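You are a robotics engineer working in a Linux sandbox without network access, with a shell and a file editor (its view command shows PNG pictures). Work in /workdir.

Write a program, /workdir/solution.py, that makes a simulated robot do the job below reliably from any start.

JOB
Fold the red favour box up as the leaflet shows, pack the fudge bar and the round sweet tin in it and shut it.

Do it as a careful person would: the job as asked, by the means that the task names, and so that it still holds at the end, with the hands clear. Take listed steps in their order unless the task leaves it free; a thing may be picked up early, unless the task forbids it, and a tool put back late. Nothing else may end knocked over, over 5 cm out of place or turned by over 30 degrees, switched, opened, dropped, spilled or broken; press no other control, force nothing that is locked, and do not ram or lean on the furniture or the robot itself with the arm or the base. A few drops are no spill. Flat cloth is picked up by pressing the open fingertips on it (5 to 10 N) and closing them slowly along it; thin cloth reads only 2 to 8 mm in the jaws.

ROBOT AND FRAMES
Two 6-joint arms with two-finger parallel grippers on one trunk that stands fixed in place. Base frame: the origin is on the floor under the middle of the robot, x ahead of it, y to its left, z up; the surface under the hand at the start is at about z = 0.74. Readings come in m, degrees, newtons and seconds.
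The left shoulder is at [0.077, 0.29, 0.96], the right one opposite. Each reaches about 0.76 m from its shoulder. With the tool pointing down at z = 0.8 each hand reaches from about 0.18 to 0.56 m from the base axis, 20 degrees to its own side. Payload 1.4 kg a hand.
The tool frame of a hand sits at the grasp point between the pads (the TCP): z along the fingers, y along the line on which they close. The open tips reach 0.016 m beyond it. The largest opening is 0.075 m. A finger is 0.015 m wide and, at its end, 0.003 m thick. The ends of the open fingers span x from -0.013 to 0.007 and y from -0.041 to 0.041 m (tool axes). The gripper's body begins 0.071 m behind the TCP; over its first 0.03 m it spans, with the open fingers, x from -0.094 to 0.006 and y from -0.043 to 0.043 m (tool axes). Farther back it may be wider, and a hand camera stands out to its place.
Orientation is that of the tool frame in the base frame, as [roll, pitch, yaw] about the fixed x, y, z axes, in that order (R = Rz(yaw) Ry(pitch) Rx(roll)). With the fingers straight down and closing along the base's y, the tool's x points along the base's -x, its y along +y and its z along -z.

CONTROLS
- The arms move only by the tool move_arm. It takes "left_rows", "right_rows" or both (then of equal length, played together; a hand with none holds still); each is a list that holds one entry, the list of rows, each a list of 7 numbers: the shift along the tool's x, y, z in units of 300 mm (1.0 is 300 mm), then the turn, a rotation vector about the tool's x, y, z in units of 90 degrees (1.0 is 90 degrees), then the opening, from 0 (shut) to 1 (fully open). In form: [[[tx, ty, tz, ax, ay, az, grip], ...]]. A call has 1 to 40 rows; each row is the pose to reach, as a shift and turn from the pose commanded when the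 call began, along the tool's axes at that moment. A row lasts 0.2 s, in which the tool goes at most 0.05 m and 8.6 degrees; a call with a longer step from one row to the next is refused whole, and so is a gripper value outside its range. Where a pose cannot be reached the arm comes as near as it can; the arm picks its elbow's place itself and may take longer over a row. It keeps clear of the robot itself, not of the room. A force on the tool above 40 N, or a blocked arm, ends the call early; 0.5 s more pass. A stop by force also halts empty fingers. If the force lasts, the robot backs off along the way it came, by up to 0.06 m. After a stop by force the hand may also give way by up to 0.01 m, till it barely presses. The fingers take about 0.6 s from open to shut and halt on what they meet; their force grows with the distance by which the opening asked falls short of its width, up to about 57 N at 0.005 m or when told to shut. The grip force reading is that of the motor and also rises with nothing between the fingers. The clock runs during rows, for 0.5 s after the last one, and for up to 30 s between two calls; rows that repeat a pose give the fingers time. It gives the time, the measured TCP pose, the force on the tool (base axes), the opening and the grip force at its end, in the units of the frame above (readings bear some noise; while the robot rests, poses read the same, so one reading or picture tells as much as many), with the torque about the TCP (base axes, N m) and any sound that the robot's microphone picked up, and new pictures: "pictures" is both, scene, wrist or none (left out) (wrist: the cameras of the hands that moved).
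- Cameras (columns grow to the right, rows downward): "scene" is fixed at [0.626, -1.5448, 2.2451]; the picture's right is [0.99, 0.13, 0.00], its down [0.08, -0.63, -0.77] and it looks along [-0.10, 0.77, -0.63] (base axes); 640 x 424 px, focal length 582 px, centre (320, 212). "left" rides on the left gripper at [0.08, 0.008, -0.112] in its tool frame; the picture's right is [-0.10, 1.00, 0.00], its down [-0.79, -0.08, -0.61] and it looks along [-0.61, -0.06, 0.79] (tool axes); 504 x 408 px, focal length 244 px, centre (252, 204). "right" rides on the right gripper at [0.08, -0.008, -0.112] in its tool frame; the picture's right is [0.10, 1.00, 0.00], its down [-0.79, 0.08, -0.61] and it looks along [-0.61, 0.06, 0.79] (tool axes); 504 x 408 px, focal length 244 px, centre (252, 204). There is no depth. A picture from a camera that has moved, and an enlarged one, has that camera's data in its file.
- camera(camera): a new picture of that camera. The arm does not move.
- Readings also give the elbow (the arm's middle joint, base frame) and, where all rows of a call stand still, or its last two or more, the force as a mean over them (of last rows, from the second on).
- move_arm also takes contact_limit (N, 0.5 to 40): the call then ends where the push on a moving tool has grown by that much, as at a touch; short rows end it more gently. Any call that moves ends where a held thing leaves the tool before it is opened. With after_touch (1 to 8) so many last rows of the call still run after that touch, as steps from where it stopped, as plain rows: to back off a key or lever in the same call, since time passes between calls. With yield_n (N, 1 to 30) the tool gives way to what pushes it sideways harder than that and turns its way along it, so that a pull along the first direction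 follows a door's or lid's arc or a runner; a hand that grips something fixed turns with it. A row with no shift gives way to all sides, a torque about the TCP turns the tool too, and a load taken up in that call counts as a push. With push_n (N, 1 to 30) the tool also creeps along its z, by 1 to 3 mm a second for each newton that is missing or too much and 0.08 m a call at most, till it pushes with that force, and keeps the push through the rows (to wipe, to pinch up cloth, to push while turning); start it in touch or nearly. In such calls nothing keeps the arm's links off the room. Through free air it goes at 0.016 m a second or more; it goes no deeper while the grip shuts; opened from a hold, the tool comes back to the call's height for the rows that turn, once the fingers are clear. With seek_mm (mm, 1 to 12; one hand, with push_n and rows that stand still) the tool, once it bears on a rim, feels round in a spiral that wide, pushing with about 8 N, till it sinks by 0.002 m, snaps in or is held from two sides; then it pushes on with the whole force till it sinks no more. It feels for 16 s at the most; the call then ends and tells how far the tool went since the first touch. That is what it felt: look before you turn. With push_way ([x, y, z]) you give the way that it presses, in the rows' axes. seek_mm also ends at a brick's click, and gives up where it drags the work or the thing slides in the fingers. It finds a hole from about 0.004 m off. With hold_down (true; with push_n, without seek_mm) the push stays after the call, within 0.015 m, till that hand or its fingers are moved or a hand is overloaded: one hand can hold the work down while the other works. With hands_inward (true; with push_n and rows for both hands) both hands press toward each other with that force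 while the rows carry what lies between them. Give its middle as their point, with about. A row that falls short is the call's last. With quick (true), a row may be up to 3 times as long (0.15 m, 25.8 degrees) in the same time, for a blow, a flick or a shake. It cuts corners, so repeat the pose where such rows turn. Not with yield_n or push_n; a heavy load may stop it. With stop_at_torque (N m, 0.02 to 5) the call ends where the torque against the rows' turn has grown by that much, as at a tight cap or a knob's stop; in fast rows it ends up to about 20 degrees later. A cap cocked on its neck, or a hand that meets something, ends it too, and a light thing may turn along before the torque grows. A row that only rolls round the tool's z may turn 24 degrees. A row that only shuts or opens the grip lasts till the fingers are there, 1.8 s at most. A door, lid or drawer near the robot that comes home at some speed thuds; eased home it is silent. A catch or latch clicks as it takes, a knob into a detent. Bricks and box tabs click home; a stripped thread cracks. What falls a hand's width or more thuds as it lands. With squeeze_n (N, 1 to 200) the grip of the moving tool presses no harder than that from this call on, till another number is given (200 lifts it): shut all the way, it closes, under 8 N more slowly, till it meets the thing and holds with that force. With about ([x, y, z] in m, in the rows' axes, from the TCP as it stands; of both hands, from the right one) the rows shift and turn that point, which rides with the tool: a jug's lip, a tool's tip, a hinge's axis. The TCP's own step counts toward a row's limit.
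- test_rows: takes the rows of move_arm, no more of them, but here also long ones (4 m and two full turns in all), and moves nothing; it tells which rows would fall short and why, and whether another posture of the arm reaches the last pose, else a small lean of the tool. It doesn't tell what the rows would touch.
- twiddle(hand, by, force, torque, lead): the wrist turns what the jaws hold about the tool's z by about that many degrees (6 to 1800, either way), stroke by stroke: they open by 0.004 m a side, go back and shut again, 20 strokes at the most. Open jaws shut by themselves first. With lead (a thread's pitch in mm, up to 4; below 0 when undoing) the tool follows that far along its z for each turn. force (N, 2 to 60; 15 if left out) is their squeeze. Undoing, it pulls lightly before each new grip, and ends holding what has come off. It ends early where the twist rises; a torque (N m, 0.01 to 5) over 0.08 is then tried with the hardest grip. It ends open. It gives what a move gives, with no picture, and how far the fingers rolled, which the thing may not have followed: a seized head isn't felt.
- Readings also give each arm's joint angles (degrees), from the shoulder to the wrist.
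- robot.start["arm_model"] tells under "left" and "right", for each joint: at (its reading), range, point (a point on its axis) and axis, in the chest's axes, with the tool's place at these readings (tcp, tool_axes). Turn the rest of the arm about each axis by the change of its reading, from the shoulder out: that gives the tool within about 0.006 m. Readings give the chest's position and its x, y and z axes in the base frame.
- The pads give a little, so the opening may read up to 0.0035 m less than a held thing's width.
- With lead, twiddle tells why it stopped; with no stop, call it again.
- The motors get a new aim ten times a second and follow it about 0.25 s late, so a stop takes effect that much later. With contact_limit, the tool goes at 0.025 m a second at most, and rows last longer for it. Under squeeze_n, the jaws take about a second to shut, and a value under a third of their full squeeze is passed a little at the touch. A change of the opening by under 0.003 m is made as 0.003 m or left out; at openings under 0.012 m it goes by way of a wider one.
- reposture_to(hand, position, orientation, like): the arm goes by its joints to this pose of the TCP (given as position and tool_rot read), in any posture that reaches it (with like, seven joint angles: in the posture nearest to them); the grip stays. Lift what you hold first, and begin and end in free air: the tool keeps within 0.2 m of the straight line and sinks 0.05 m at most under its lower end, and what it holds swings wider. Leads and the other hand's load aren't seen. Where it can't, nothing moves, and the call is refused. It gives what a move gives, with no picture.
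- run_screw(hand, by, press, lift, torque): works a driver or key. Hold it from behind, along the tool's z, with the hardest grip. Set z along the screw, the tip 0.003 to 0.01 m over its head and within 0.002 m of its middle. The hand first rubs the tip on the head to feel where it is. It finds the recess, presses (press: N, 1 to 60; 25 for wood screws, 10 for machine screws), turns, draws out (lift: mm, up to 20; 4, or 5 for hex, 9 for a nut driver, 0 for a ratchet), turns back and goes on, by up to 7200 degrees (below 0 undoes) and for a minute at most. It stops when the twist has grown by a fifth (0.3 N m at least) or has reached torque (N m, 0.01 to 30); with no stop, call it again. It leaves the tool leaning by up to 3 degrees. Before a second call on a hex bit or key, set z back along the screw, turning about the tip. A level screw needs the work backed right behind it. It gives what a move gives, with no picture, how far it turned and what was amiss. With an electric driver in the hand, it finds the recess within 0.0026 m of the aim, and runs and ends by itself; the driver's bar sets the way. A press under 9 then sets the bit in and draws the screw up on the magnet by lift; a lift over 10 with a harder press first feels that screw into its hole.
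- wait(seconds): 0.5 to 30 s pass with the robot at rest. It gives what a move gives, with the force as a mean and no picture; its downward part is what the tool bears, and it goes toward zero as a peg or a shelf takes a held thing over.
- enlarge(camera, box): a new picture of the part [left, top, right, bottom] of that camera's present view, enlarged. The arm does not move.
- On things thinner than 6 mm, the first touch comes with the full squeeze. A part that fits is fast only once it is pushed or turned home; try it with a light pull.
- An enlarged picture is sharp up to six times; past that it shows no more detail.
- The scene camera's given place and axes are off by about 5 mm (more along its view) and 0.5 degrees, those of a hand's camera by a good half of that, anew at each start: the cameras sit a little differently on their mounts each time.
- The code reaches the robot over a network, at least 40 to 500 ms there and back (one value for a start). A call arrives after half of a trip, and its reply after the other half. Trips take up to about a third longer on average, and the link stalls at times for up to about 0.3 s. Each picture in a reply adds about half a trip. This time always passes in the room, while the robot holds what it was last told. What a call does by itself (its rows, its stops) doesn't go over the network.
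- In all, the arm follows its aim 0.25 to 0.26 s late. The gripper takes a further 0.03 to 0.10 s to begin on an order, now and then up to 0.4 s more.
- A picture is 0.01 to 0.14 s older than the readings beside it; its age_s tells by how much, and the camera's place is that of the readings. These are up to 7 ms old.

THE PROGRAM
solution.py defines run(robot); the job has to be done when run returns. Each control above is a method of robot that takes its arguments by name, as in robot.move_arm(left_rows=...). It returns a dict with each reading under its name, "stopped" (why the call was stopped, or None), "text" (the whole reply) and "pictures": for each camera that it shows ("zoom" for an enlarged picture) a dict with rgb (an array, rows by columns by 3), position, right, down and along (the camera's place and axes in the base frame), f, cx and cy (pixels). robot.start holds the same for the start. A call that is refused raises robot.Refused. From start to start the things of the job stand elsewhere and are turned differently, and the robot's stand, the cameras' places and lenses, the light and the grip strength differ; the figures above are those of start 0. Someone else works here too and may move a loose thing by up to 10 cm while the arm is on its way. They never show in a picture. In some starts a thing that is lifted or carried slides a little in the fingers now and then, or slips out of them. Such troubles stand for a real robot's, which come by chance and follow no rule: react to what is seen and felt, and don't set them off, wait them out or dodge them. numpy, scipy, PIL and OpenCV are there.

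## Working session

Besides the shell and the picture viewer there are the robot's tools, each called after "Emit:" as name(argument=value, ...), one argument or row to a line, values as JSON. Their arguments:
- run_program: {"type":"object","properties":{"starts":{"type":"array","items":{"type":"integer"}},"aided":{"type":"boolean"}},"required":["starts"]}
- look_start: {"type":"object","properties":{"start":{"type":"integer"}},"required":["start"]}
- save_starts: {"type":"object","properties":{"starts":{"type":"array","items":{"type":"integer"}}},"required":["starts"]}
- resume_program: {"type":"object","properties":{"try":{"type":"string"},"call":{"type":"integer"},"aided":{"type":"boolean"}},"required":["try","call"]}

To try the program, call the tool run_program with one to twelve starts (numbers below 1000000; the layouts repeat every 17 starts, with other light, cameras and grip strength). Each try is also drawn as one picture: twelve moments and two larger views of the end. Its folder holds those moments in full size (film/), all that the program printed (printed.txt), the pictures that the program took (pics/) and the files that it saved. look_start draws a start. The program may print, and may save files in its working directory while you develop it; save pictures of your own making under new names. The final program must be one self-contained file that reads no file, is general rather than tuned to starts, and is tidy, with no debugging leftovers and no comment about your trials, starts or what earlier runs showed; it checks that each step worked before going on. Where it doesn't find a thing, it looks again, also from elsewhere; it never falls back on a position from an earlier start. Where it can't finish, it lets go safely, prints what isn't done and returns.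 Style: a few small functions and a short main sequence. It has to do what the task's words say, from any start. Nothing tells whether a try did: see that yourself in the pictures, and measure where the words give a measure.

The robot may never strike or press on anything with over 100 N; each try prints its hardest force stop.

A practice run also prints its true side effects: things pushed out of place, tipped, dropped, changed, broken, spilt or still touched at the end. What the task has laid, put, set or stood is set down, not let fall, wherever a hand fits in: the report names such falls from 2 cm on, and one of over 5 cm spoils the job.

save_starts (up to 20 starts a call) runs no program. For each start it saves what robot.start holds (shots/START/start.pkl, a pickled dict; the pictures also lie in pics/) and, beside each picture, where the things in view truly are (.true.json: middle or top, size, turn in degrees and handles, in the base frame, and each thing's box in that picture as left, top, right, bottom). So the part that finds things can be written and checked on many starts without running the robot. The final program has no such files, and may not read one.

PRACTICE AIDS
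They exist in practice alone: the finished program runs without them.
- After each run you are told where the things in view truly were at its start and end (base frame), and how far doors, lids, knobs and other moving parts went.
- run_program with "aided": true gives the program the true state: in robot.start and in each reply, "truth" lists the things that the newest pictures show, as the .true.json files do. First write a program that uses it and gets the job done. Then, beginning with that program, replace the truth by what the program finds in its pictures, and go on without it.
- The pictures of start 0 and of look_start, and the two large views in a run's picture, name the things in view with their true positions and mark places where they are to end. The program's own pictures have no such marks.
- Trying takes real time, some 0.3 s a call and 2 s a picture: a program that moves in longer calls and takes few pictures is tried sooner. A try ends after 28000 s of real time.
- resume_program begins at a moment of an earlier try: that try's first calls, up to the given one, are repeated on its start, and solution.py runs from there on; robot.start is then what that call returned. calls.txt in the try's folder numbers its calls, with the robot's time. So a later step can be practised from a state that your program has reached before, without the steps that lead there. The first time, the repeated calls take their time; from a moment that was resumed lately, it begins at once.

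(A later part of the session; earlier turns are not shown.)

View /workdir/start0/pics/000_scene.png

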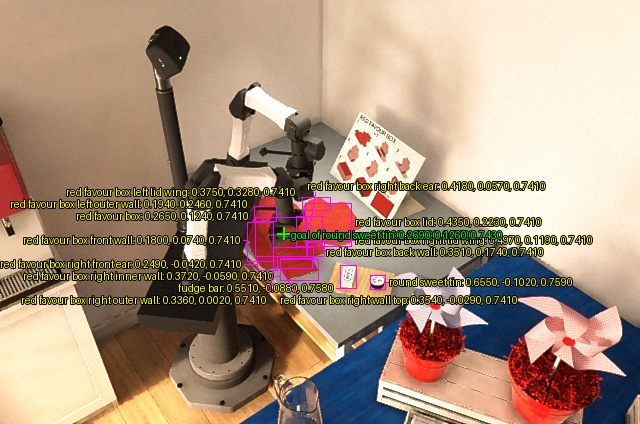

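View /workdir/pics/lay.png

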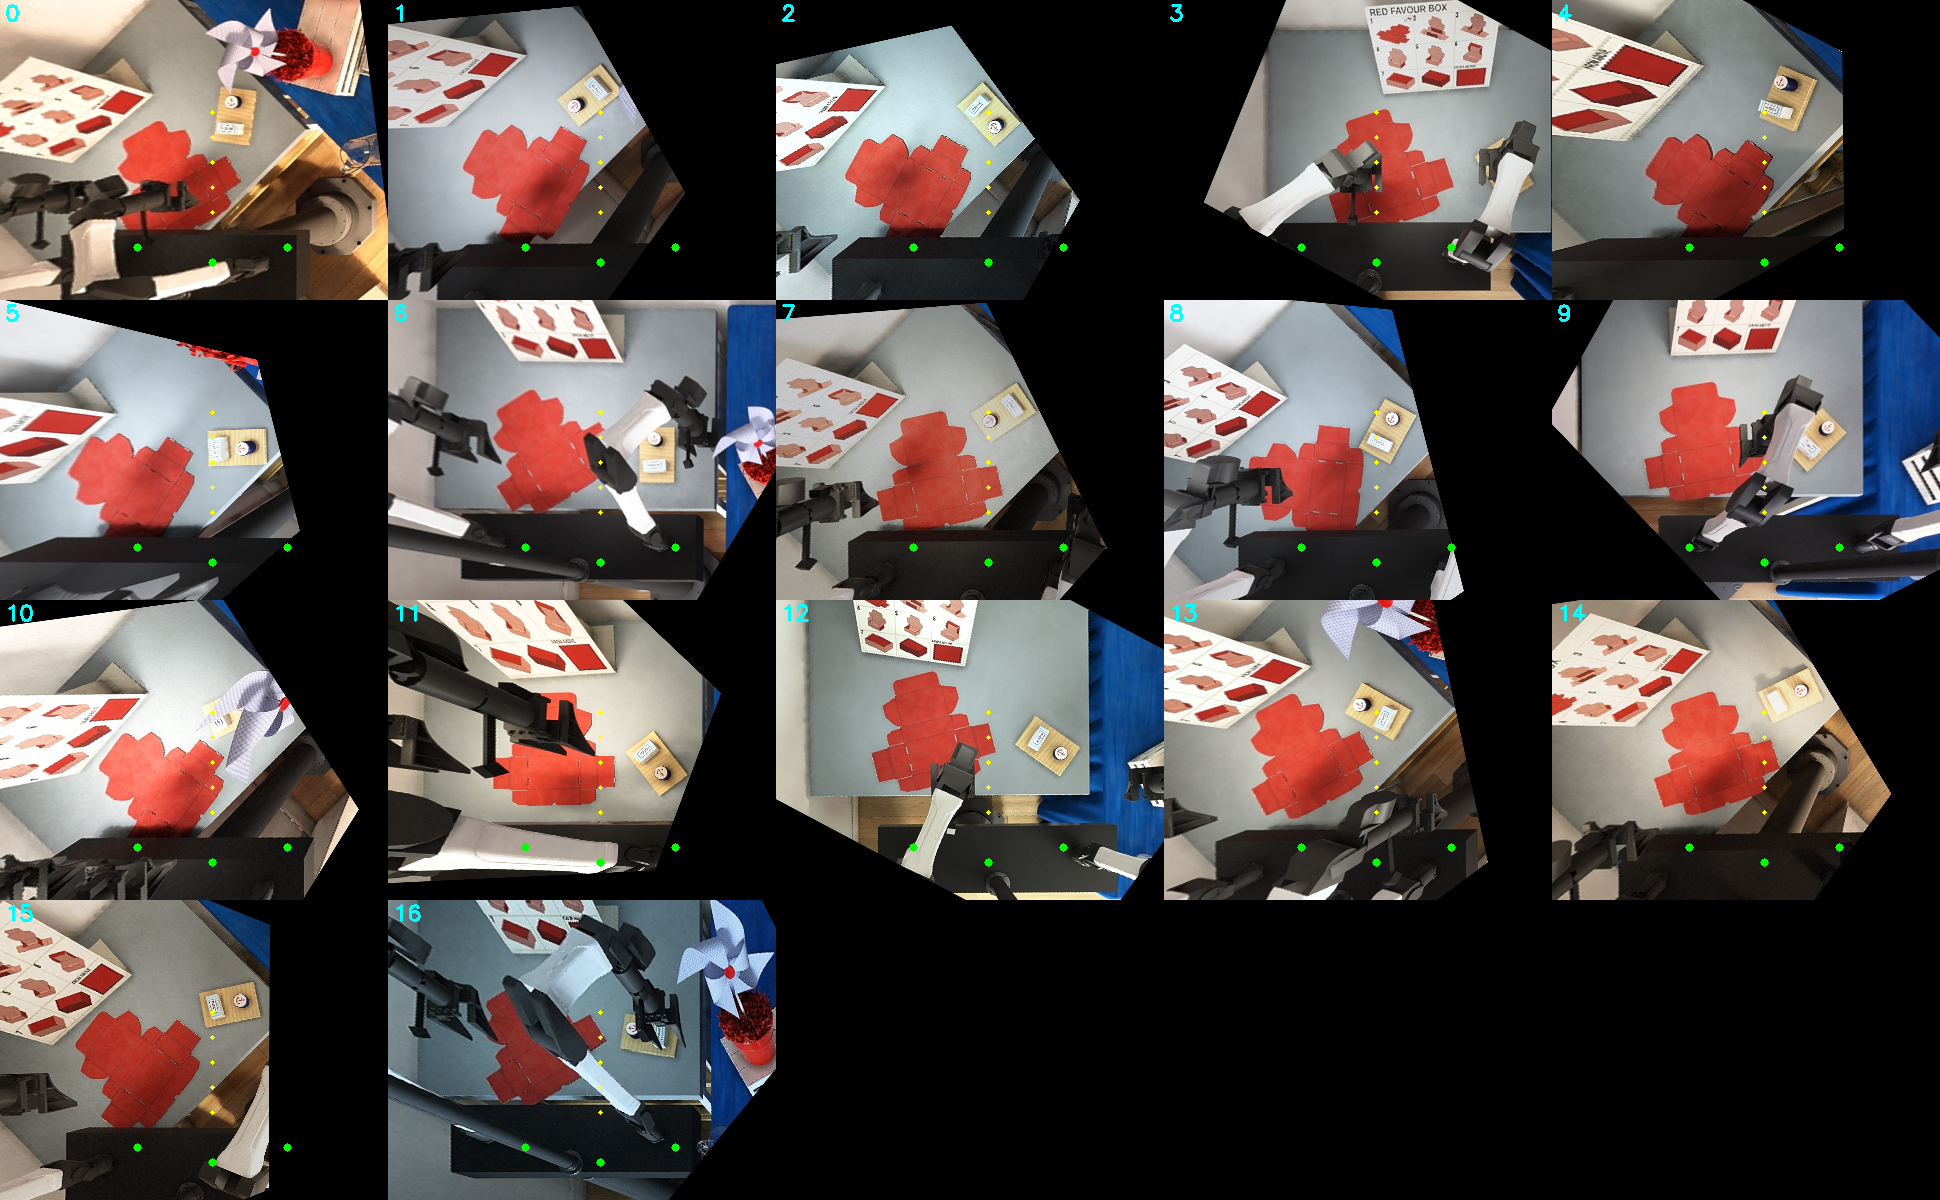

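```bash
cd /workdir; ls runs pics; cat dev/util.py; ls runs/028_start15 | head -80 | tr '\n' ' '
```

```text
pics:
blank.png
lay.png
m0.png
m1.png
z.png

runs:
002_start4
003_start5
004_start5
005_start4
006_start14
007_start14
008_start9
009_start9
010_start9
011_start11
011_start14
011_start7
012_start13
013_start13
014_start13
015_start13
016_start16
017_start16
018_start16
019_start16
020_start15
021_start15
022_start15
023_start15
024_start15
025_start15
026_start15
027_start15
028_start15
import numpy as np, cv2, pickle, json, glob, os
from PIL import Image
def start(s): return pickle.load(open(f'/workdir/shots/{s}/start.pkl','rb'))
def truth(s):
    o={}
    for c in ['scene','left','right']:
        for x in json.load(open(f'/workdir/shots/{s}/pics/000_{c}.true.json'))['things']: o[x['name']]=x
    return o
def loadpic(p):
    d=json.load(open(p.replace('.png','.json')))
    d={k:(np.array(v) if isinstance(v,list) else v) for k,v in d.items()}
    d['rgb']=np.array(Image.open(p).convert('RGB')); return d
def proj(p,X):
    d=np.asarray(X,float)-p['position']; z=d@p['along']
    return np.stack([p['cx']+p['f']*(d@p['right'])/z,p['cy']+p['f']*(d@p['down'])/z],-1)
def montage(ims,cols,path,scale=1):
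    ims=[Image.open(i) if isinstance(i,str) else (Image.fromarray(i) if isinstance(i,np.ndarray) else i) for i in ims]
    w=max(i.width for i in ims);h=max(i.height for i in ims)
    W=Image.new('RGB',(w*cols,h*((len(ims)+cols-1)//cols)))
    for k,i in enumerate(ims): W.paste(i,(w*(k%cols),h*(k//cols)))
    if scale!=1: W=W.resize((int(W.width*scale),int(W.height*scale)),Image.LANCZOS)
    W.save(path)
calls.txt film film.png log.txt mark_ears.pkl mark_hl.pkl mark_over.pkl mark_redo.pkl mark_toB.pkl pics printed.txt shot069.pkl shot075.pkl shot078.pkl shot086.pkl shot093.pkl shot097.pkl shot106.pkl shot110.pkl shot119.pkl shot123.pkl shot124.pkl shot127.pkl shot128.pkl shot130.pkl shot131.pkl shot133.pkl shot134.pkl shot136.pkl shot137.pkl solution.py z1.png z10.png z11.png z12.png z13.png z14.png z2.png z3.png z4.png z5.png z6.png z7.png z8.png z9.png 
```

```bash
cd /workdir/dev; cat >> exp.py <<'EOF'
def st_fing(rig):
    a=rig.left;p=DEV['scene'];at=np.array([.33,.12,.93]);d=unit((p['position']-at))
    print(d)
    A=np.concatenate([tips_at(at,closing_along(g*d)) for g in(1,-1)]);c=a.strain(Step(A,rig.panels()))[1].sum(0);T=A[c.argmin()];print(c.min())
    a.travel(T,jaws=0);zoom(rig,apply(inv(rig.box)@a.tool,(-.02,0,-.045)),.085)
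    pickle.dump((a.tool,p),open('fing.pkl','wb'));park(a)
EOF
python3 - <<'EOF'
import re
s=open('/workdir/dev/exp.py').read()
s=s.replace("A=np.concatenate([H@tips_at((x,.03,0),closing_along(g*Z)) for g in(1,-1)])\n","A=np.concatenate([H@tips_at((x,.03,0),closing_along(g*Z)) for g in(1,-1)]);A=A[A[:,:3,0]@H[:3,0]*x>=0]\n")
open('/workdir/dev/exp.py','w').write(s)
EOF
python3 go.py local 15 rr from=ears | tail -12; python3 go.py real 15 fing,ears,rr from=toB@028
```

```text
hold l 5.0 [-0.9  0.2 -0.4]
99 closed l tip -55 -78 28 err 0 0 1 F 0 -3 7 w2.4/57 [382 229 -0 -90 0] bw:44 llw:12 Lf+/f=20 Lf-/f=15 Lf+/fw=57 Lf-/fw=57
settle [382.2 229. ] -90.1 67 [382 229 -0 -90 0] fw:67 bw:44 l:-2 rfe:78 rbe:75 lfe:77 lbe:74 llw:12
plan right r
101 tilted l tip -65 -79 42 err -1 0 -1 F 1 1 0 w2.4/57 [382 235 26 -90 13] low:12 Lf+/fw=83 Lf-/fw=79
105 raised r tip 91 -1 94 err 0 -1 -1 F 2 0 1 w-1.8/48 [382 231 -0 -89 0] rfe:89 rbe:93 row:88 rwt:20 riw:16 low:0 Lf+/fw=66 Lf-/fw=63 Rf+mid/riw=1 Rf+/riw=2 Rf-/riw=3
108  r tip 189 -1 58 err 0 0 0 F 0 0 0 w-1.8/48 [381 231 -0 -89 0] rfe:78 rbe:76 row:39 rwt:4 riw:4 Lf+/fw=67 Lf-/fw=64 Rf-/riw=3 Rf+/riw=2
MARK rr 108 t=230 [381 231 -0 -89 0] fw:68 bw:45 l:-2 rfe:78 rbe:76 row:39 rwt:4 riw:4 lfe:77 lbe:74 llw:12
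 real 4s
resume try 028_start15 call 87
```

Emit:
resume_program(
  try="028_start15",
  call=87,
  aided=true,
)

```text
start 15: the program ran to its end; ended at 288 s after 40 calls; force stops 0; side effects: none; picture: runs/029_start15/film.png
truly, at the start (base frame, m): red favour box middle [0.346, 0.249, 0.741], turned -38.0 degrees; fudge bar middle [0.623, -0.015, 0.758], turned -164.0 degrees; red favour box inside top [0.348, 0.252, 0.743], turned -38.0 degrees; round sweet tin middle [0.645, -0.118, 0.759], turned -168.0 degrees; water jug middle [0.531, -0.629, 0.865], turned 135.0 degrees; red favour box left outer wall middle [0.235, 0.335, 0.741], turned to 0.0 degrees (shut 90.0, open 0.0); red favour box front wall middle [0.286, 0.171, 0.741], turned to 0.0 degrees (shut 90.0, open 0.0); red favour box left front ear middle [0.18, 0.254, 0.741], turned to -0.0 degrees (shut 90.0, open 0.0); red favour box left wall top middle [0.206, 0.357, 0.741], turned to 0.0 degrees (shut 90.0, open 0.0); red favour box back wall middle [0.407, 0.327, 0.741], turned to -0.0 degrees (shut 90.0, open 0.0); red favour box left back ear middle [0.299, 0.409, 0.741], turned to 0.0 degrees (shut 90.0, open 0.0); red favour box left inner wall middle [0.178, 0.379, 0.741], turned to 0.0 degrees (shut 90.0, open 0.0); red favour box right outer wall middle [0.457, 0.163, 0.741], turned to 0.0 degrees (shut 90.0, open 0.0); red favour box right front ear middle [0.393, 0.089, 0.741], turned to -0.0 degrees (shut 90.0, open 0.0); red favour box right back ear middle [0.513, 0.244, 0.741], turned to 0.0 degrees (shut 90.0, open 0.0); red favour box lid middle [0.466, 0.404, 0.741], turned to 0.0 degrees (shut 90.0, open 0.0)
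truly, at the end (base frame, m): red favour box middle [0.376, 0.237, 0.741], turned -89.0 degrees; fudge bar middle [0.623, -0.015, 0.758], turned -164.0 degrees; red favour box inside top [0.38, 0.237, 0.743], turned -89.0 degrees; round sweet tin middle [0.645, -0.118, 0.759], turned -168.0 degrees; red favour box right inner wall middle [0.379, 0.056, 0.816], turned to 1.4 degrees (shut 90.0, open 0.0); red favour box right wall top middle [0.378, 0.08, 0.79], turned to 1.3 degrees (shut 90.0, open 0.0); red favour box right outer wall middle [0.378, 0.105, 0.764], turned to 44.6 degrees (shut 90.0, open 0.0); red favour box left front ear middle [0.323, 0.349, 0.781], turned to 74.2 degrees (shut 90.0, open 0.0); red favour box front wall middle [0.297, 0.235, 0.772], turned to 68.7 degrees (shut 90.0, open 0.0); red favour box right front ear middle [0.327, 0.123, 0.781], turned to 75.2 degrees (shut 90.0, open 0.0); red favour box right back ear middle [0.436, 0.125, 0.783], turned to 74.1 degrees (shut 90.0, open 0.0); red favour box left outer wall middle [0.373, 0.378, 0.742], turned to 0.5 degrees (shut 90.0, open 0.0); red favour box left back ear middle [0.432, 0.351, 0.783], turned to 72.6 degrees (shut 90.0, open 0.0); red favour box right lid wing middle [0.514, 0.118, 0.853], turned to -0.3 degrees (shut 90.0, open 0.0); red favour box left wall top middle [0.372, 0.413, 0.742], turned to 0.9 degrees (shut 90.0, open 0.0); red favour box back wall middle [0.459, 0.238, 0.769], turned to 57.8 degrees (shut 90.0, open 0.0)
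truly, parts that move: red favour box left outer wall turns from 90 (shut) to 0 (open) degrees: 0 at the start, 0 to 12.5 on the way, 0.5 at the end; red favour box front wall turns from 90 (shut) to 0 (open) degrees: 0 at the start, 0 to 78.4 on the way, 68.7 at the end; red favour box left front ear turns from 90 (shut) to 0 (open) degrees: -0 at the start, -0.9 to 148.5 on the way, 74.2 at the end; red favour box left wall top turns from 90 (shut) to 0 (open) degrees: 0 at the start, 0 to 0.9 on the way, 0.9 at the end; red favour box back wall turns from 90 (shut) to 0 (open) degrees: -0 at the start, -0 to 139.8 on the way, 57.8 at the end; red favour box left back ear turns from 90 (shut) to 0 (open) degrees: 0 at the start, -5.2 to 143.7 on the way, 72.6 at the end; red favour box left inner wall turns from 90 (shut) to 0 (open) degrees: 0 at the start, 0 to 0.2 on the way, 0.2 at the end; red favour box right outer wall turns from 90 (shut) to 0 (open) degrees: 0 at the start, 0 to 96.7 on the way, 44.6 at the end
```

```bash
cd /workdir/dev; W=170 ./last.sh 2
```

```text
/workdir/runs/029_start15
[ 0.1 -0.7  0.7]
0.0
MARK fing 90 t=173 [378 238 -0 -89 0] fw:78 bw:64 llw:18
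press r [0.] [ 0.4 -0.   0.9] [ 0.6  0.8 -0.3]
92 hold r tip 33 -5 -4 err 8 -5 -5 F 4 -3 26 w0.0/34 [378 238 -0 -89 0] 
plan left back ear l 0:c4 1:c6 2:c9 3:c16
94 swept l tip -63 56 49 err 2 1 4 F 1 -1 1 w0.0/39 [378 238 -0 -89 0] lbe:144 
96  l tip -126 44 55 err 2 3 3 F 0 1 -2 w0.0/39 [378 238 -0 -89 0] bw:61 lbe:76 
plan left front ear l
98 swept l tip -64 -46 33 err 0 -4 2 F -2 1 -2 w0.0/39 [378 238 -0 -89 0] fw:69 lfe:148 lbe:73 
100  l tip -130 -25 33 err -2 2 -1 F 1 -2 1 w0.0/38 [378 238 -0 -89 0] lfe:75 
press l [0.] [-0.4  0.   0.9] [-0.9 -0.2 -0.4]
105 hold l tip -28 -9 0 err -3 -9 -2 F -2 0 24 w0.0/37 [378 237 -0 -89 0] 
plan right back ear r 1:c4 2:c7
107 swept r tip 67 57 43 err 2 -1 -3 F -1 2 -1 w0.0/39 [378 237 -0 -89 0] rbe:148 
109  r tip 127 44 50 err 0 0 -3 F -1 2 -3 w0.0/38 [378 237 -0 -89 0] bw:57 rbe:74 
plan right front ear r 1:c18
111 swept r tip 65 -51 33 err 1 -3 -2 F 3 0 2 w0.0/39 [378 237 -0 -89 0] rfe:150 
113  r tip 129 -33 38 err 1 0 -2 F -2 0 -2 w0.0/38 [378 237 -0 -89 0] rfe:75 
MARK ears 116 t=264 [378 237 -0 -89 0] fw:70 bw:57 rfe:75 rbe:74 lfe:74 lbe:73 llw:18
hold l 4.0 [-0.9  0.2 -0.4]
118 closed l tip -55 -78 27 err 0 -1 -1 F 0 0 4 w2.3/50 [378 238 1 -89 0] 
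settle [376.3 237.1] -88.9 70 [378 238 1 -89 0] fw:69 bw:57 rfe:75 rbe:74 lfe:74 lbe:73 llw:18
plan right r
120 tilted l tip -71 -74 39 err -8 4 -3 F 1 -1 1 w2.2/50 [381 251 25 -88 13] low:12 
124 raised r tip 92 0 92 err 1 0 -3 F 4 -3 1 w0.0/38 [376 236 1 -89 0] rfe:108 rbe:102 row:97 rwt:6 riw:5 low:1 
127  r tip 187 1 58 err 1 -1 0 F 1 0 2 w0.0/39 [376 237 -0 -89 0] rfe:75 rbe:74 row:45 rwt:1 riw:1 
MARK rr 127 t=288 [376 237 -0 -89 0] fw:69 bw:58 rfe:75 rbe:74 row:45 lfe:74 lbe:73 llw:18
```

View /workdir/pics/z.png

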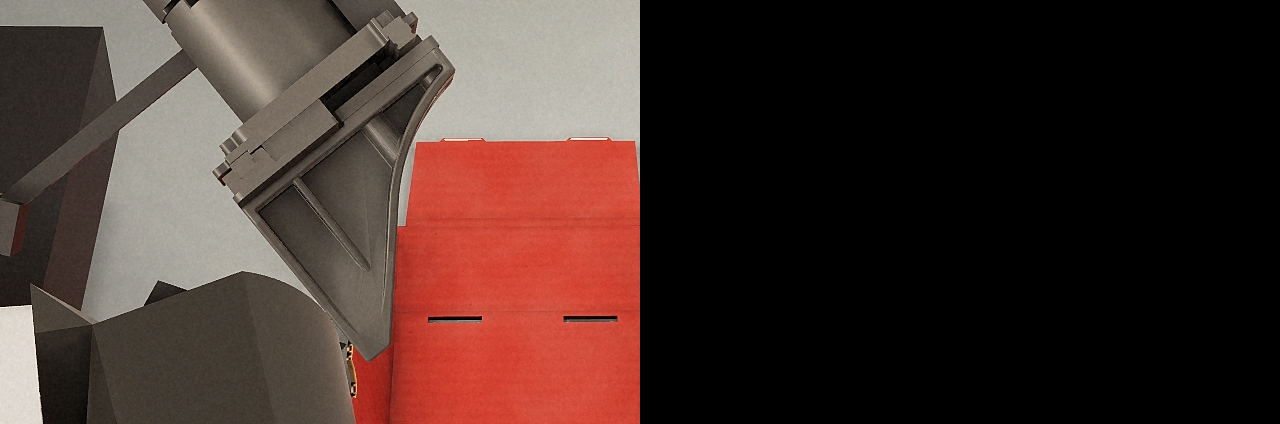

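```bash
cd /workdir/dev
python3 - <<'EOF'
s=open('sim.py').read()
s=s.replace("(-10,-24,5.5,2,5.4),(-43,-62,6,2.5,19),(-71,-62,6,3,20),(-43,-62,5,3,18),(-52,-94,5,3,20),(-71,-94,5,3,20)]","(-10,-28,5.5,2,5.4),(-35,-54,6,2.5,15),(-71,-54,6,3,20),(-45,-71,5,3,18),(-51,-94,5,3,20),(-71,-94,5,3,20),(-35,-54,5,3,14),(-45,-71,5,3,19),(-60,-71,5,3,19)]")
s=s.replace("(6,8,'top'))","(6,8,'top'),(9,11,'sh'))")
open('sim.py','w').write(s)
s=open('src/c_motion.py').read()
s=s.replace("(-22, 3, -10, 3.3))","(-25, 3, -10, 3.3))").replace("((-27, 4, -16, 4), (-54, 10, -45, 9))","((-30, 4, -16, 4), (-55, 10, -47, 9))")
open('src/c_motion.py','w').write(s)
s=open('exp.py').read()
i=s.index('def bars(');j=s.index('def roll_side')
s=s[:i]+'''def bars(b,side,s):
    rig=b.rig;sync(rig);B=rig.box
    def P(y,z,pitch,w): return B@pose((s*.187,y,CARD/2+z))@pose(.06*Z,-pitch*X)@pose(-.06*Z)@hand_at((0,0,0),(s*sin(LEAN),0,-cos(LEAN)),s*X,(0,-s*w/2,TIP))
    k=rig.tracker.angle('back wall');y,z=.0665+.0605*cos(k)-.033*sin(k),.0605*sin(k)+.033*cos(k)-.06
    W=[(y,z+.02,14,JAWS),(y,z+.003,14,JAWS),(.05,.008,14,JAWS),(.027,.003,12,JAWS),(.027,.002,4,.062),(.026,0,0,.052),(.026,0,0,.052)]
    T=[P(*w) for w in W];F=[-f*Z for f in(0,0,2,4,6,10,25)];J=[w[3] for w in W]
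    b.travel(T[0],jaws=JAWS);b.trim()
    for i,j in((1,4),(4,7)): b.move(T[i:j],force=F[i:j],jaws=J[i:j],pace=.008,point=(-.044,0,TIP));b.shoot();show(b,'bars');zoom(rig,(s*.1,0,.06),.1,(s*.1,-.2,.07))
    look(b)
LEAN=5
def st_w4(rig): sync(rig);park(rig.left);cheat(rig,fw=69,bw=58,llw=10,rfe=75,rbe=74,lfe=74,lbe=73,row=45)
'''+s[j:]
open('exp.py','w').write(s)
EOF
python3 go.py local 15 cal,w4,bars,sr | tail -22
```

```text
12 see l 154 163 [343.8 249.2] -37.8 true [346 249 -0 -38 0]
14 see l 203 236 [344.6 248. ] -38.0 true [346 249 -0 -38 0]
16 see l 155 175 [344.4 249.1] -38.0 true [346 249 -0 -38 0]
MARK cal 16 t=30 [346 249 -0 -38 0]
MARK w4 18 t=34 [380 230 -0 -90 0] fw:69 bw:50 rfe:75 rbe:74 row:43 lfe:74 lbe:73 llw:10
22 bars l tip -187 -2 16 err 0 20 3 F -1 2 17 w75.0/0 [380 230 1 -90 1] bw:80 l:-5 row:39 llw:-3 Lf+sh/lbe=16 Lwrist/llw=3
24 bars l tip -194 16 10 err -7 16 8 F -9 -2 43 w51.4/7 [380 230 1 -90 1] fw:85 l:-1 rfe:79 row:36 lfe:65 lbe:70 llw:0 Lwrist/llw=3 Lf+sh/lbe=31 Lf-sh/lfe=19
MARK bars 25 t=46 [380 230 1 -90 1] fw:85 bw:80 rfe:79 rbe:74 row:36 lfe:65 lbe:70
plan right r
[[ 8  6  4  4  2  0  0  0  0]
 [ 3  1 -2 -2 -4 -5 -4 -4 -4]
 [ 5  8  9  9  9  9  9  9  9]]
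27 4 r tip 104 2 76 err 1 0 -1 F 2 0 1 w69.9/1 [380 230 0 -90 0] fw:88 bw:78 rfe:90 rbe:92 row:90 rwt:34 riw:27 lfe:70 lbe:77 low:1 Lf-sh/lfe=17 Lf+sh/lbe=30 Rf+/riw=3 Lf+top/lbe=0
28 5 r tip 89 1 64 err -4 0 1 F 2 0 2 w59.9/1 [380 230 -0 -90 0] rwt:48 riw:39 Lf-sh/lfe=14 Lf+top/lbe=5 Lf+sh/lbe=17 Rf+/riw=3
29 6 r tip 87 -1 49 err -4 -1 -1 F 1 0 3 w50.0/0 [380 230 -0 -90 0] rbe:89 row:87 rwt:59 riw:56 Lf-sh/lfe=16 Lf+top/lbe=13 Lf+sh/lbe=12 Rf+/riw=3 Rf-/row=3
30 7 r tip 92 -1 35 err -3 -1 1 F -1 0 5 w38.1/1 [380 230 -0 -90 0] rwt:54 riw:84 Lf-sh/lfe=17 Lf+top/lbe=15 Lf+sh/lbe=3 Rf-/row=4 Rf+/riw=6
31 8 r tip 96 -1 30 err 0 -1 4 F 3 -2 14 w28.5/6 [380 230 -0 -90 0] row:89 rwt:50 riw:101 Lf-sh/lfe=20 Lf+top/lbe=14 Rf+/riw=12 Rf-/row=9
32 9 r tip 103 -1 29 err -2 -1 5 F 0 -1 12 w13.0/35 [380 230 -0 -90 0] rwt:52 riw:120 Lf-sh/lfe=26 Lf+top/lbe=11 Rf-/row=56 Rf+/riw=42
34 nipped r tip 106 -1 26 err 1 -1 2 F 1 0 8 w8.3/57 [379 228 -0 -89 0] fw:91 bw:82 rwt:62 lbe:75 Lf-sh/lfe=28 Lf+top/lbe=8 Rf-/row=77 Rf+/riw=88 Lf+sh/lbe=9
36 free r tip 103 -5 93 err 0 -1 0 F 0 0 0 w40.0/0 [379 228 0 -89 0] rfe:87 rbe:78 row:43 rwt:25 riw:64 Lf-sh/lfe=19 Lf+top/lbe=12 Rf-/row=59 Rf+/riw=59
MARK sr 38 t=64 [377 227 -0 -89 0] fw:69 bw:49 l:-2 rfe:74 rbe:74 row:42 rwt:25 riw:64 lfe:71 lbe:73
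 real 16s
```

View /workdir/pics/z.png

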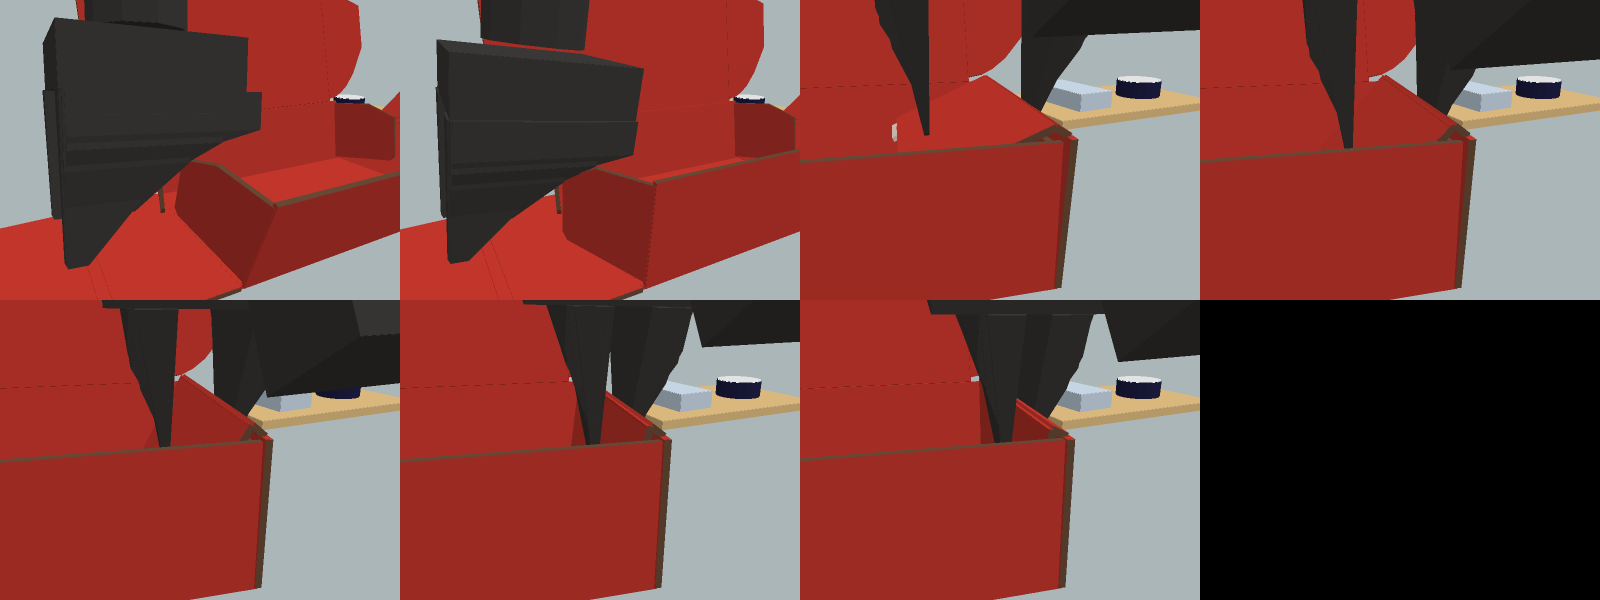

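```bash
cd /workdir/dev; python3 - <<'EOF'
s=open('exp.py').read()
i=s.index('def bars(');j=s.index('def st_w4')
s=s[:i]+'''SHOULDER=(-.082,0,-.048)
def bars(b,side,s):
    rig=b.rig;sync(rig);B=rig.box
    def P(y,z): return B@hand_at((s*.113,y,z),(s*sin(LEAN),0,-cos(LEAN)),s*X,SHOULDER)
    y=np.mean([apply(inv(B)@rig.panels()[f'{side} {end} ear'],(s*.15,e*.123,0))[1] for end,e in(('back',1),('front',-1))])
    W=[(y,.09,JAWS,0),(y,.071,JAWS,6),(y/2,.066,.04,9),(0,.055,0,11),(0,.054,0,25)]
    T=[P(*w[:2]) for w in W];F=[-w[3]*Z for w in W];J=[w[2] for w in W]
    b.travel(T[0],jaws=JAWS);b.trim()
    for i,j in((1,3),(3,4),(4,5)): b.move(T[i:j],force=F[i:j],jaws=J[i:j],pace=.002,point=SHOULDER if j<5 else (-.055,0,0));b.shoot();show(b,'bars');j>3 and zoom(rig,(s*.1,0,.06),.1,(s*.1,-.2,.07))
    look(b)
LEAN=9
'''+s[j:]
open('exp.py','w').write(s)
EOF
python3 go.py local 15 bars,sr from=w4| tail -22
```

```text
plan right r
[[ 7  6  4  2  2  0  0  0  0]
 [ 1 -1 -2 -4 -4 -5 -4 -4 -4]
 [ 7  8  9  9  9  9  9  9  9]]
29 4 r tip 104 2 82 err -1 0 0 F 2 0 2 w69.9/1 [378 229 1 -90 0] fw:65 rfe:93 rbe:90 row:89 rwt:30 riw:34 Lwrist/llw=3 Lf+top/lbe=20 Lf+/liw=4 Lf-/liw=4 Rf+/riw=3
30 5 r tip 90 1 65 err -3 0 2 F 3 0 4 w59.9/1 [378 229 -0 -90 0] rwt:24 riw:64 Lwrist/llw=3 Lf+top/lbe=19 Rf+/riw=6 Lf+/liw=4 Lf-/liw=4
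31 6 r tip 84 0 63 err -7 0 12 F 5 -4 21 w49.8/2 [378 229 -0 -90 0] rfe:92 rwt:10 riw:88 Lwrist/llw=3 Lf+top/lbe=19 Rf+/riw=22 Lf+/liw=4 Lf-/liw=4 Rf-/row=3
32 7 r tip 88 1 62 err -7 1 28 F 6 -10 42 w40.0/23 [378 229 -0 -90 0] rwt:5 riw:98 Lwrist/llw=3 Lf+top/lbe=18 Rf+/riw=35 Lf+/liw=4 Lf-/liw=4 Rf-/row=25 Rf-/rwt=11
  STOP force [-11. -10.  54.]
Traceback (most recent call last):
  File "/tmp/loc15/prog.py", line 483, in move
    self.follow(rows, **options)
    ~~~~~~~~~~~^^^^^^^^^^^^^^^^^
  File "/tmp/loc15/prog.py", line 735, in _checked
    return _follow(arm,rows,**o)
  File "/tmp/loc15/prog.py", line 508, in follow
    raise Failed(f"the {self.hand} hand was stopped on its way")
Failed: the right hand was stopped on its way

33  l tip -202 -1 1 err 3 -3 -3 F -2 -5 25 w-1.9/47 [378 229 0 -90 0] rfe:90 rwt:3 riw:103 Lwrist/llw=3 Lf+top/lbe=18 Rf-/row=35 Rf-/rwt=26 Rf+/riw=62 Lf+/liw=5 Lf-/liw=5
33  r tip 92 1 63 err 0 0 0 F 5 -2 6 w32.0/46 [378 229 0 -90 0] 
 real 5s
```

```bash
cd /workdir/dev; head -5 /tmp/loc15/log.txt; sed -i 's/traceback.format_exc(-3)\[-600:\]/(lambda t:t.strip().split(chr(10))[-1] if "Failed:" in t else t[-700:])(traceback.format_exc(-3))/' harness.py
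```

```text
22 bars l tip -207 11 18 err -3 5 2 F -2 -1 12 w39.9/1 [379 229 0 -90 0] fw:68 bw:63 l:-2 rfe:75 rbe:74 row:42 lfe:74 lbe:69 llw:9 Lf+top/lbe=16
24 bars l tip -206 0 6 err -2 0 1 F -1 -3 13 w-1.9/47 [378 229 0 -90 0] bw:84 l:-3 rbe:79 row:38 llw:-2 Lf+top/lbe=19 Lwrist/llw=1
26 bars l tip -201 -3 1 err 3 -3 -3 F -3 -7 24 w-1.9/47 [378 229 1 -90 0] bw:87 l:-6 rbe:82 lbe:75 llw:-4 Lwrist/llw=4 Lf+top/lbe=22 Lf+/liw=1 Lf-/liw=1
MARK bars 27 t=47 [378 229 1 -90 0] fw:68 bw:87 l:-6 rfe:75 rbe:82 row:37 lfe:74 lbe:75 llw:-4
plan right r
```

View /workdir/pics/z.png

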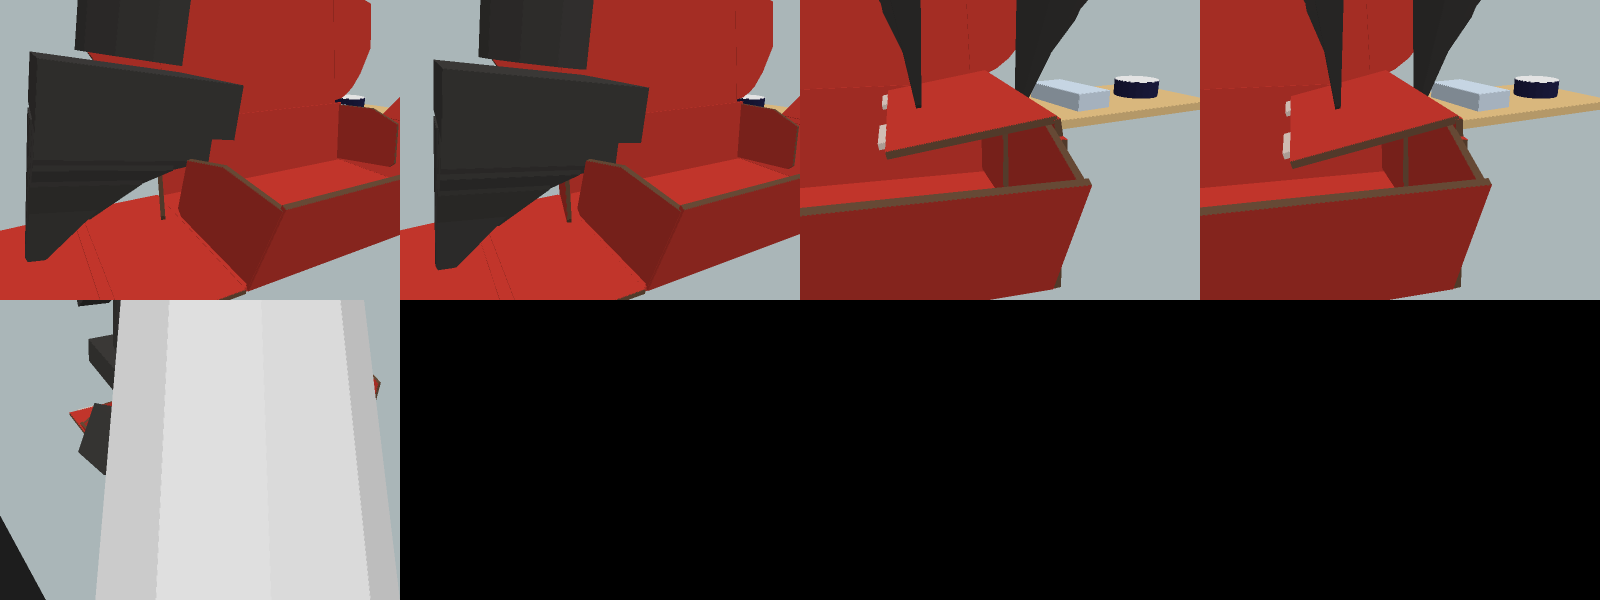

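```bash
cd /workdir/dev; python3 - <<'EOF'
s=open('exp.py').read()
i=s.index('def bars(');j=s.index('def st_w4')
s=s[:i]+'''def bars(b,side,s):
    rig=b.rig;sync(rig);B=rig.box
    def P(p,w): return B@hand_at(p,(s*sin(LEAN),sin(PITCH),-cos(LEAN)),s*X,np.add(SHOULDER,(0,s*(w/2+.017),0)))
    def spot(k): p=apply(inv(B)@rig.panels({'front wall':k})[f'{side} front ear'],(s*.152,-.1215,0));p[0]=s*.115;return p
    k=rig.tracker.angle('front wall')
    W=[(spot(k)+(0,-.008,.02),.06,(0,0,0)),(spot(k)+(0,-.008,0),.06,(0,0,-4)),(spot(82),JAWS,(0,2,-6)),(spot(91),JAWS,(0,1,-8)),(spot(91),.045,(0,-3,-12)),(spot(91),.014,(0,-2,-16)),(spot(91),.014,(0,0,-25))]
    T=[P(*w[:2]) for w in W];F=[B[:3,:3]@w[2] for w in W];J=[w[1] for w in W]
    b.travel(T[0],jaws=J[0]);b.trim()
    for i,j in((1,4),(4,6),(6,7)): b.move(T[i:j],force=F[i:j],jaws=J[i:j],pace=.004,point=SHOULDER if j<7 else (-.06,0,0));b.shoot();show(b,'bars');zoom(rig,(s*.1,0,.06),.1,(-s*.25,-.1,.07))
    look(b)
LEAN=7;PITCH=8
'''+s[j:]
open('exp.py','w').write(s)
EOF
python3 go.py local 15 bars,sr from=w4| tail -22
```

```text
22 bars l tip -206 45 11 err -2 4 2 F -1 0 9 w75.0/0 [381 230 -0 -90 0] fw:87 bw:43 rfe:83 rbe:74 row:38 lfe:74 lbe:70 llw:9 Lf-top/lfe=13 Lf+top/lbe=8
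24 bars l tip -207 9 3 err -3 -1 -1 F -1 3 7 w13.9/1 [379 230 -0 -90 0] fw:68 bw:88 rfe:74 rbe:83 row:35 lbe:73 llw:0 Lf-top/lfe=4 Lf+top/lbe=21 Lwrist/llw=3
26 bars l tip -205 10 2 err -1 -1 -2 F -2 3 10 w13.8/2 [379 230 -0 -90 0] lbe:75 Lf-top/lfe=6 Lf+top/lbe=5 Lf-/liw=1
MARK bars 27 t=47 [379 230 -0 -90 0] fw:68 bw:88 rfe:74 rbe:83 row:35 lfe:74 lbe:75
plan right r
[[ 9  7  5  4  2  0  0  0  0]
 [ 1 -1 -3 -5 -6 -6 -4 -4 -4]
 [ 5  7  8  8  8  8  9  9  9]]
29 4 r tip 105 3 75 err 3 0 -2 F 3 0 2 w69.9/1 [379 230 -0 -90 0] fw:65 rfe:95 rbe:90 row:90 rwt:30 riw:33 Lf-top/lfe=5 Lf+top/lbe=9 Lf-/liw=8 Rf+/riw=4
30 5 r tip 90 2 66 err -3 0 2 F 4 -1 5 w59.9/1 [379 230 -0 -90 0] rwt:25 riw:63 Lf+top/lbe=6 Rf+/riw=7 Lf-/liw=9
31 6 r tip 83 0 65 err -8 0 15 F 6 -8 24 w49.9/2 [379 230 -0 -90 0] rwt:12 riw:84 Lf+top/lbe=6 Rf+/riw=27 Lf-/liw=9 Rf-/row=6 Rf-/rwt=1
  STOP force [-11.  -7.  40.]
Failed: the right hand was stopped on its way
32  l tip -206 10 2 err -1 -2 -2 F -1 0 14 w13.9/1 [379 230 -0 -90 0] rfe:92 rwt:7 riw:91 Lf+top/lbe=6 Rf-/rwt=35 Rf+/riw=40 Lf-/liw=8 Rf-/row=7
32  r tip 88 1 66 err 0 0 0 F 4 -2 5 w39.3/14 [379 230 -0 -90 0] 
 real 7s
```

```bash
cd /workdir/dev; sed -i 's/^LEAN=7;PITCH=8/LEAN=7;PITCH=11/' exp.py; python3 go.py real 15 bars,sr from=rr@029
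```

```text
resume try 029_start15 call 127
```

Emit:
resume_program(
  try="029_start15",
  call=127,
  aided=true,
)

```text
start 15: the program ran to its end; ended at 313 s after 21 calls; force stops 1, the hardest at 42 N; side effects: favour right inner is still touched; favour left front ear is still touched; picture: runs/030_start15/film.png
truly, at the start (base frame, m): red favour box middle [0.346, 0.249, 0.741], turned -38.0 degrees; fudge bar middle [0.623, -0.015, 0.758], turned -164.0 degrees; red favour box inside top [0.348, 0.252, 0.743], turned -38.0 degrees; round sweet tin middle [0.645, -0.118, 0.759], turned -168.0 degrees; water jug middle [0.531, -0.629, 0.865], turned 135.0 degrees; red favour box left outer wall middle [0.235, 0.335, 0.741], turned to 0.0 degrees (shut 90.0, open 0.0); red favour box front wall middle [0.286, 0.171, 0.741], turned to 0.0 degrees (shut 90.0, open 0.0); red favour box left front ear middle [0.18, 0.254, 0.741], turned to -0.0 degrees (shut 90.0, open 0.0); red favour box left wall top middle [0.206, 0.357, 0.741], turned to 0.0 degrees (shut 90.0, open 0.0); red favour box back wall middle [0.407, 0.327, 0.741], turned to -0.0 degrees (shut 90.0, open 0.0); red favour box left back ear middle [0.299, 0.409, 0.741], turned to 0.0 degrees (shut 90.0, open 0.0); red favour box left inner wall middle [0.178, 0.379, 0.741], turned to 0.0 degrees (shut 90.0, open 0.0); red favour box right outer wall middle [0.457, 0.163, 0.741], turned to 0.0 degrees (shut 90.0, open 0.0); red favour box right front ear middle [0.393, 0.089, 0.741], turned to -0.0 degrees (shut 90.0, open 0.0); red favour box right back ear middle [0.513, 0.244, 0.741], turned to 0.0 degrees (shut 90.0, open 0.0); red favour box lid middle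 [0.466, 0.404, 0.741], turned to 0.0 degrees (shut 90.0, open 0.0)
truly, at the end (base frame, m): red favour box middle [0.381, 0.236, 0.741], turned -90.0 degrees; fudge bar middle [0.623, -0.015, 0.758], turned -164.0 degrees; red favour box inside top [0.385, 0.236, 0.743], turned -90.0 degrees; round sweet tin middle [0.645, -0.118, 0.759], turned -168.0 degrees; red favour box right inner wall middle [0.381, 0.161, 0.816], turned to 79.3 degrees (shut 90.0, open 0.0); red favour box left inner wall middle [0.382, 0.448, 0.742], turned to 0.2 degrees (shut 90.0, open 0.0); red favour box right wall top middle [0.381, 0.129, 0.81], turned to 4.5 degrees (shut 90.0, open 0.0); red favour box left wall top middle [0.382, 0.413, 0.742], turned to 0.8 degrees (shut 90.0, open 0.0); red favour box right outer wall middle [0.381, 0.128, 0.774], turned to 90.4 degrees (shut 90.0, open 0.0); red favour box left outer wall middle [0.382, 0.377, 0.742], turned to 0.1 degrees (shut 90.0, open 0.0); red favour box right front ear middle [0.346, 0.131, 0.772], turned to 90.1 degrees (shut 90.0, open 0.0); red favour box right back ear middle [0.436, 0.133, 0.783], turned to 92.9 degrees (shut 90.0, open 0.0); red favour box left front ear middle [0.345, 0.348, 0.772], turned to 76.5 degrees (shut 90.0, open 0.0); red favour box left back ear middle [0.437, 0.35, 0.782], turned to 72.9 degrees (shut 90.0, open 0.0); red favour box front wall middle [0.316, 0.236, 0.774], turned to 92.0 degrees (shut 90.0, open 0.0); red favour box right lid wing middle [0.51, 0.115, 0.857], turned to -0.3 degrees (shut 90.0, open 0.0)
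truly, parts that move: red favour box left outer wall turns from 90 (shut) to 0 (open) degrees: 0 at the start, 0 to 12.5 on the way, 0.1 at the end; red favour box front wall turns from 90 (shut) to 0 (open) degrees: 0 at the start, 0 to 92 on the way, 92 at the end; red favour box left front ear turns from 90 (shut) to 0 (open) degrees: -0 at the start, -0 to 76.5 on the way, 76.5 at the end; red favour box left wall top turns from 90 (shut) to 0 (open) degrees: 0 at the start, 0 to 0.9 on the way, 0.8 at the end; red favour box back wall turns from 90 (shut) to 0 (open) degrees: -0 at the start, -0 to 65.3 on the way, 61.6 at the end; red favour box left back ear turns from 90 (shut) to 0 (open) degrees: 0 at the start, -0.6 to 143.7 on the way, 72.9 at the end; red favour box left inner wall turns from 90 (shut) to 0 (open) degrees: 0 at the start, 0 to 0.2 on the way, 0.2 at the end; red favour box right outer wall turns from 90 (shut) to 0 (open) degrees: 0 at the start, 0 to 96.7 on the way, 90.4 at the end
```

```bash
cd /workdir/dev; W=170 ./last.sh 3 .8
```

```text
/workdir/runs/030_start15
131 bars l tip -205 37 12 err -1 -7 0 F -2 -2 17 w74.8/0 [376 237 1 -89 0] rfe:88 row:40 
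134 bars l tip -206 18 8 err -2 5 2 F 1 4 18 w13.3/0 [382 236 1 -90 0] 
137 bars l tip -204 17 6 err 0 3 0 F -1 3 20 w13.2/0 [382 236 1 -90 0] 
MARK bars 139 t=301 [382 236 1 -90 0] fw:69 bw:58 rfe:88 rbe:74 row:40 lfe:76 lbe:73 llw:18
plan right r
[[ 7  6  4  4  2  0  0  0  0]
 [ 1  1  0 -2 -4 -5 -4 -4 -4]
 [ 7  8  9  9  9  9  9  9  9]]
142 4 r tip 103 3 78 err 0 2 1 F 6 -2 4 w70.2/0 [381 236 -0 -90 0] fw:92 bw:61 rfe:90 rbe:93 row:90 rwt:16 riw:46 
144 5 r tip 97 1 73 err 4 0 10 F 12 -3 17 w61.3/0 [381 236 -0 -90 0] rwt:5 riw:73 
146 6 r tip 96 0 69 err 4 0 18 F 10 -8 30 w51.8/0 [381 236 -0 -90 0] rwt:3 riw:81 
  NOTE 147 stopped in row 2 (right hand): the force on the tool passed its limit at 42 N (the readings are from after the stop); the commanded pose is now the measured on
<run_path>.Failed: the right hand was stopped on its way
147  l tip -204 13 8 err 1 9 2 F -2 0 8 w13.8/0 [381 236 -0 -90 0] rwt:4 riw:79 
147  r tip 89 4 77 err 0 0 0 F 1 -2 17 w38.0/0 [381 236 -0 -90 0] 
```

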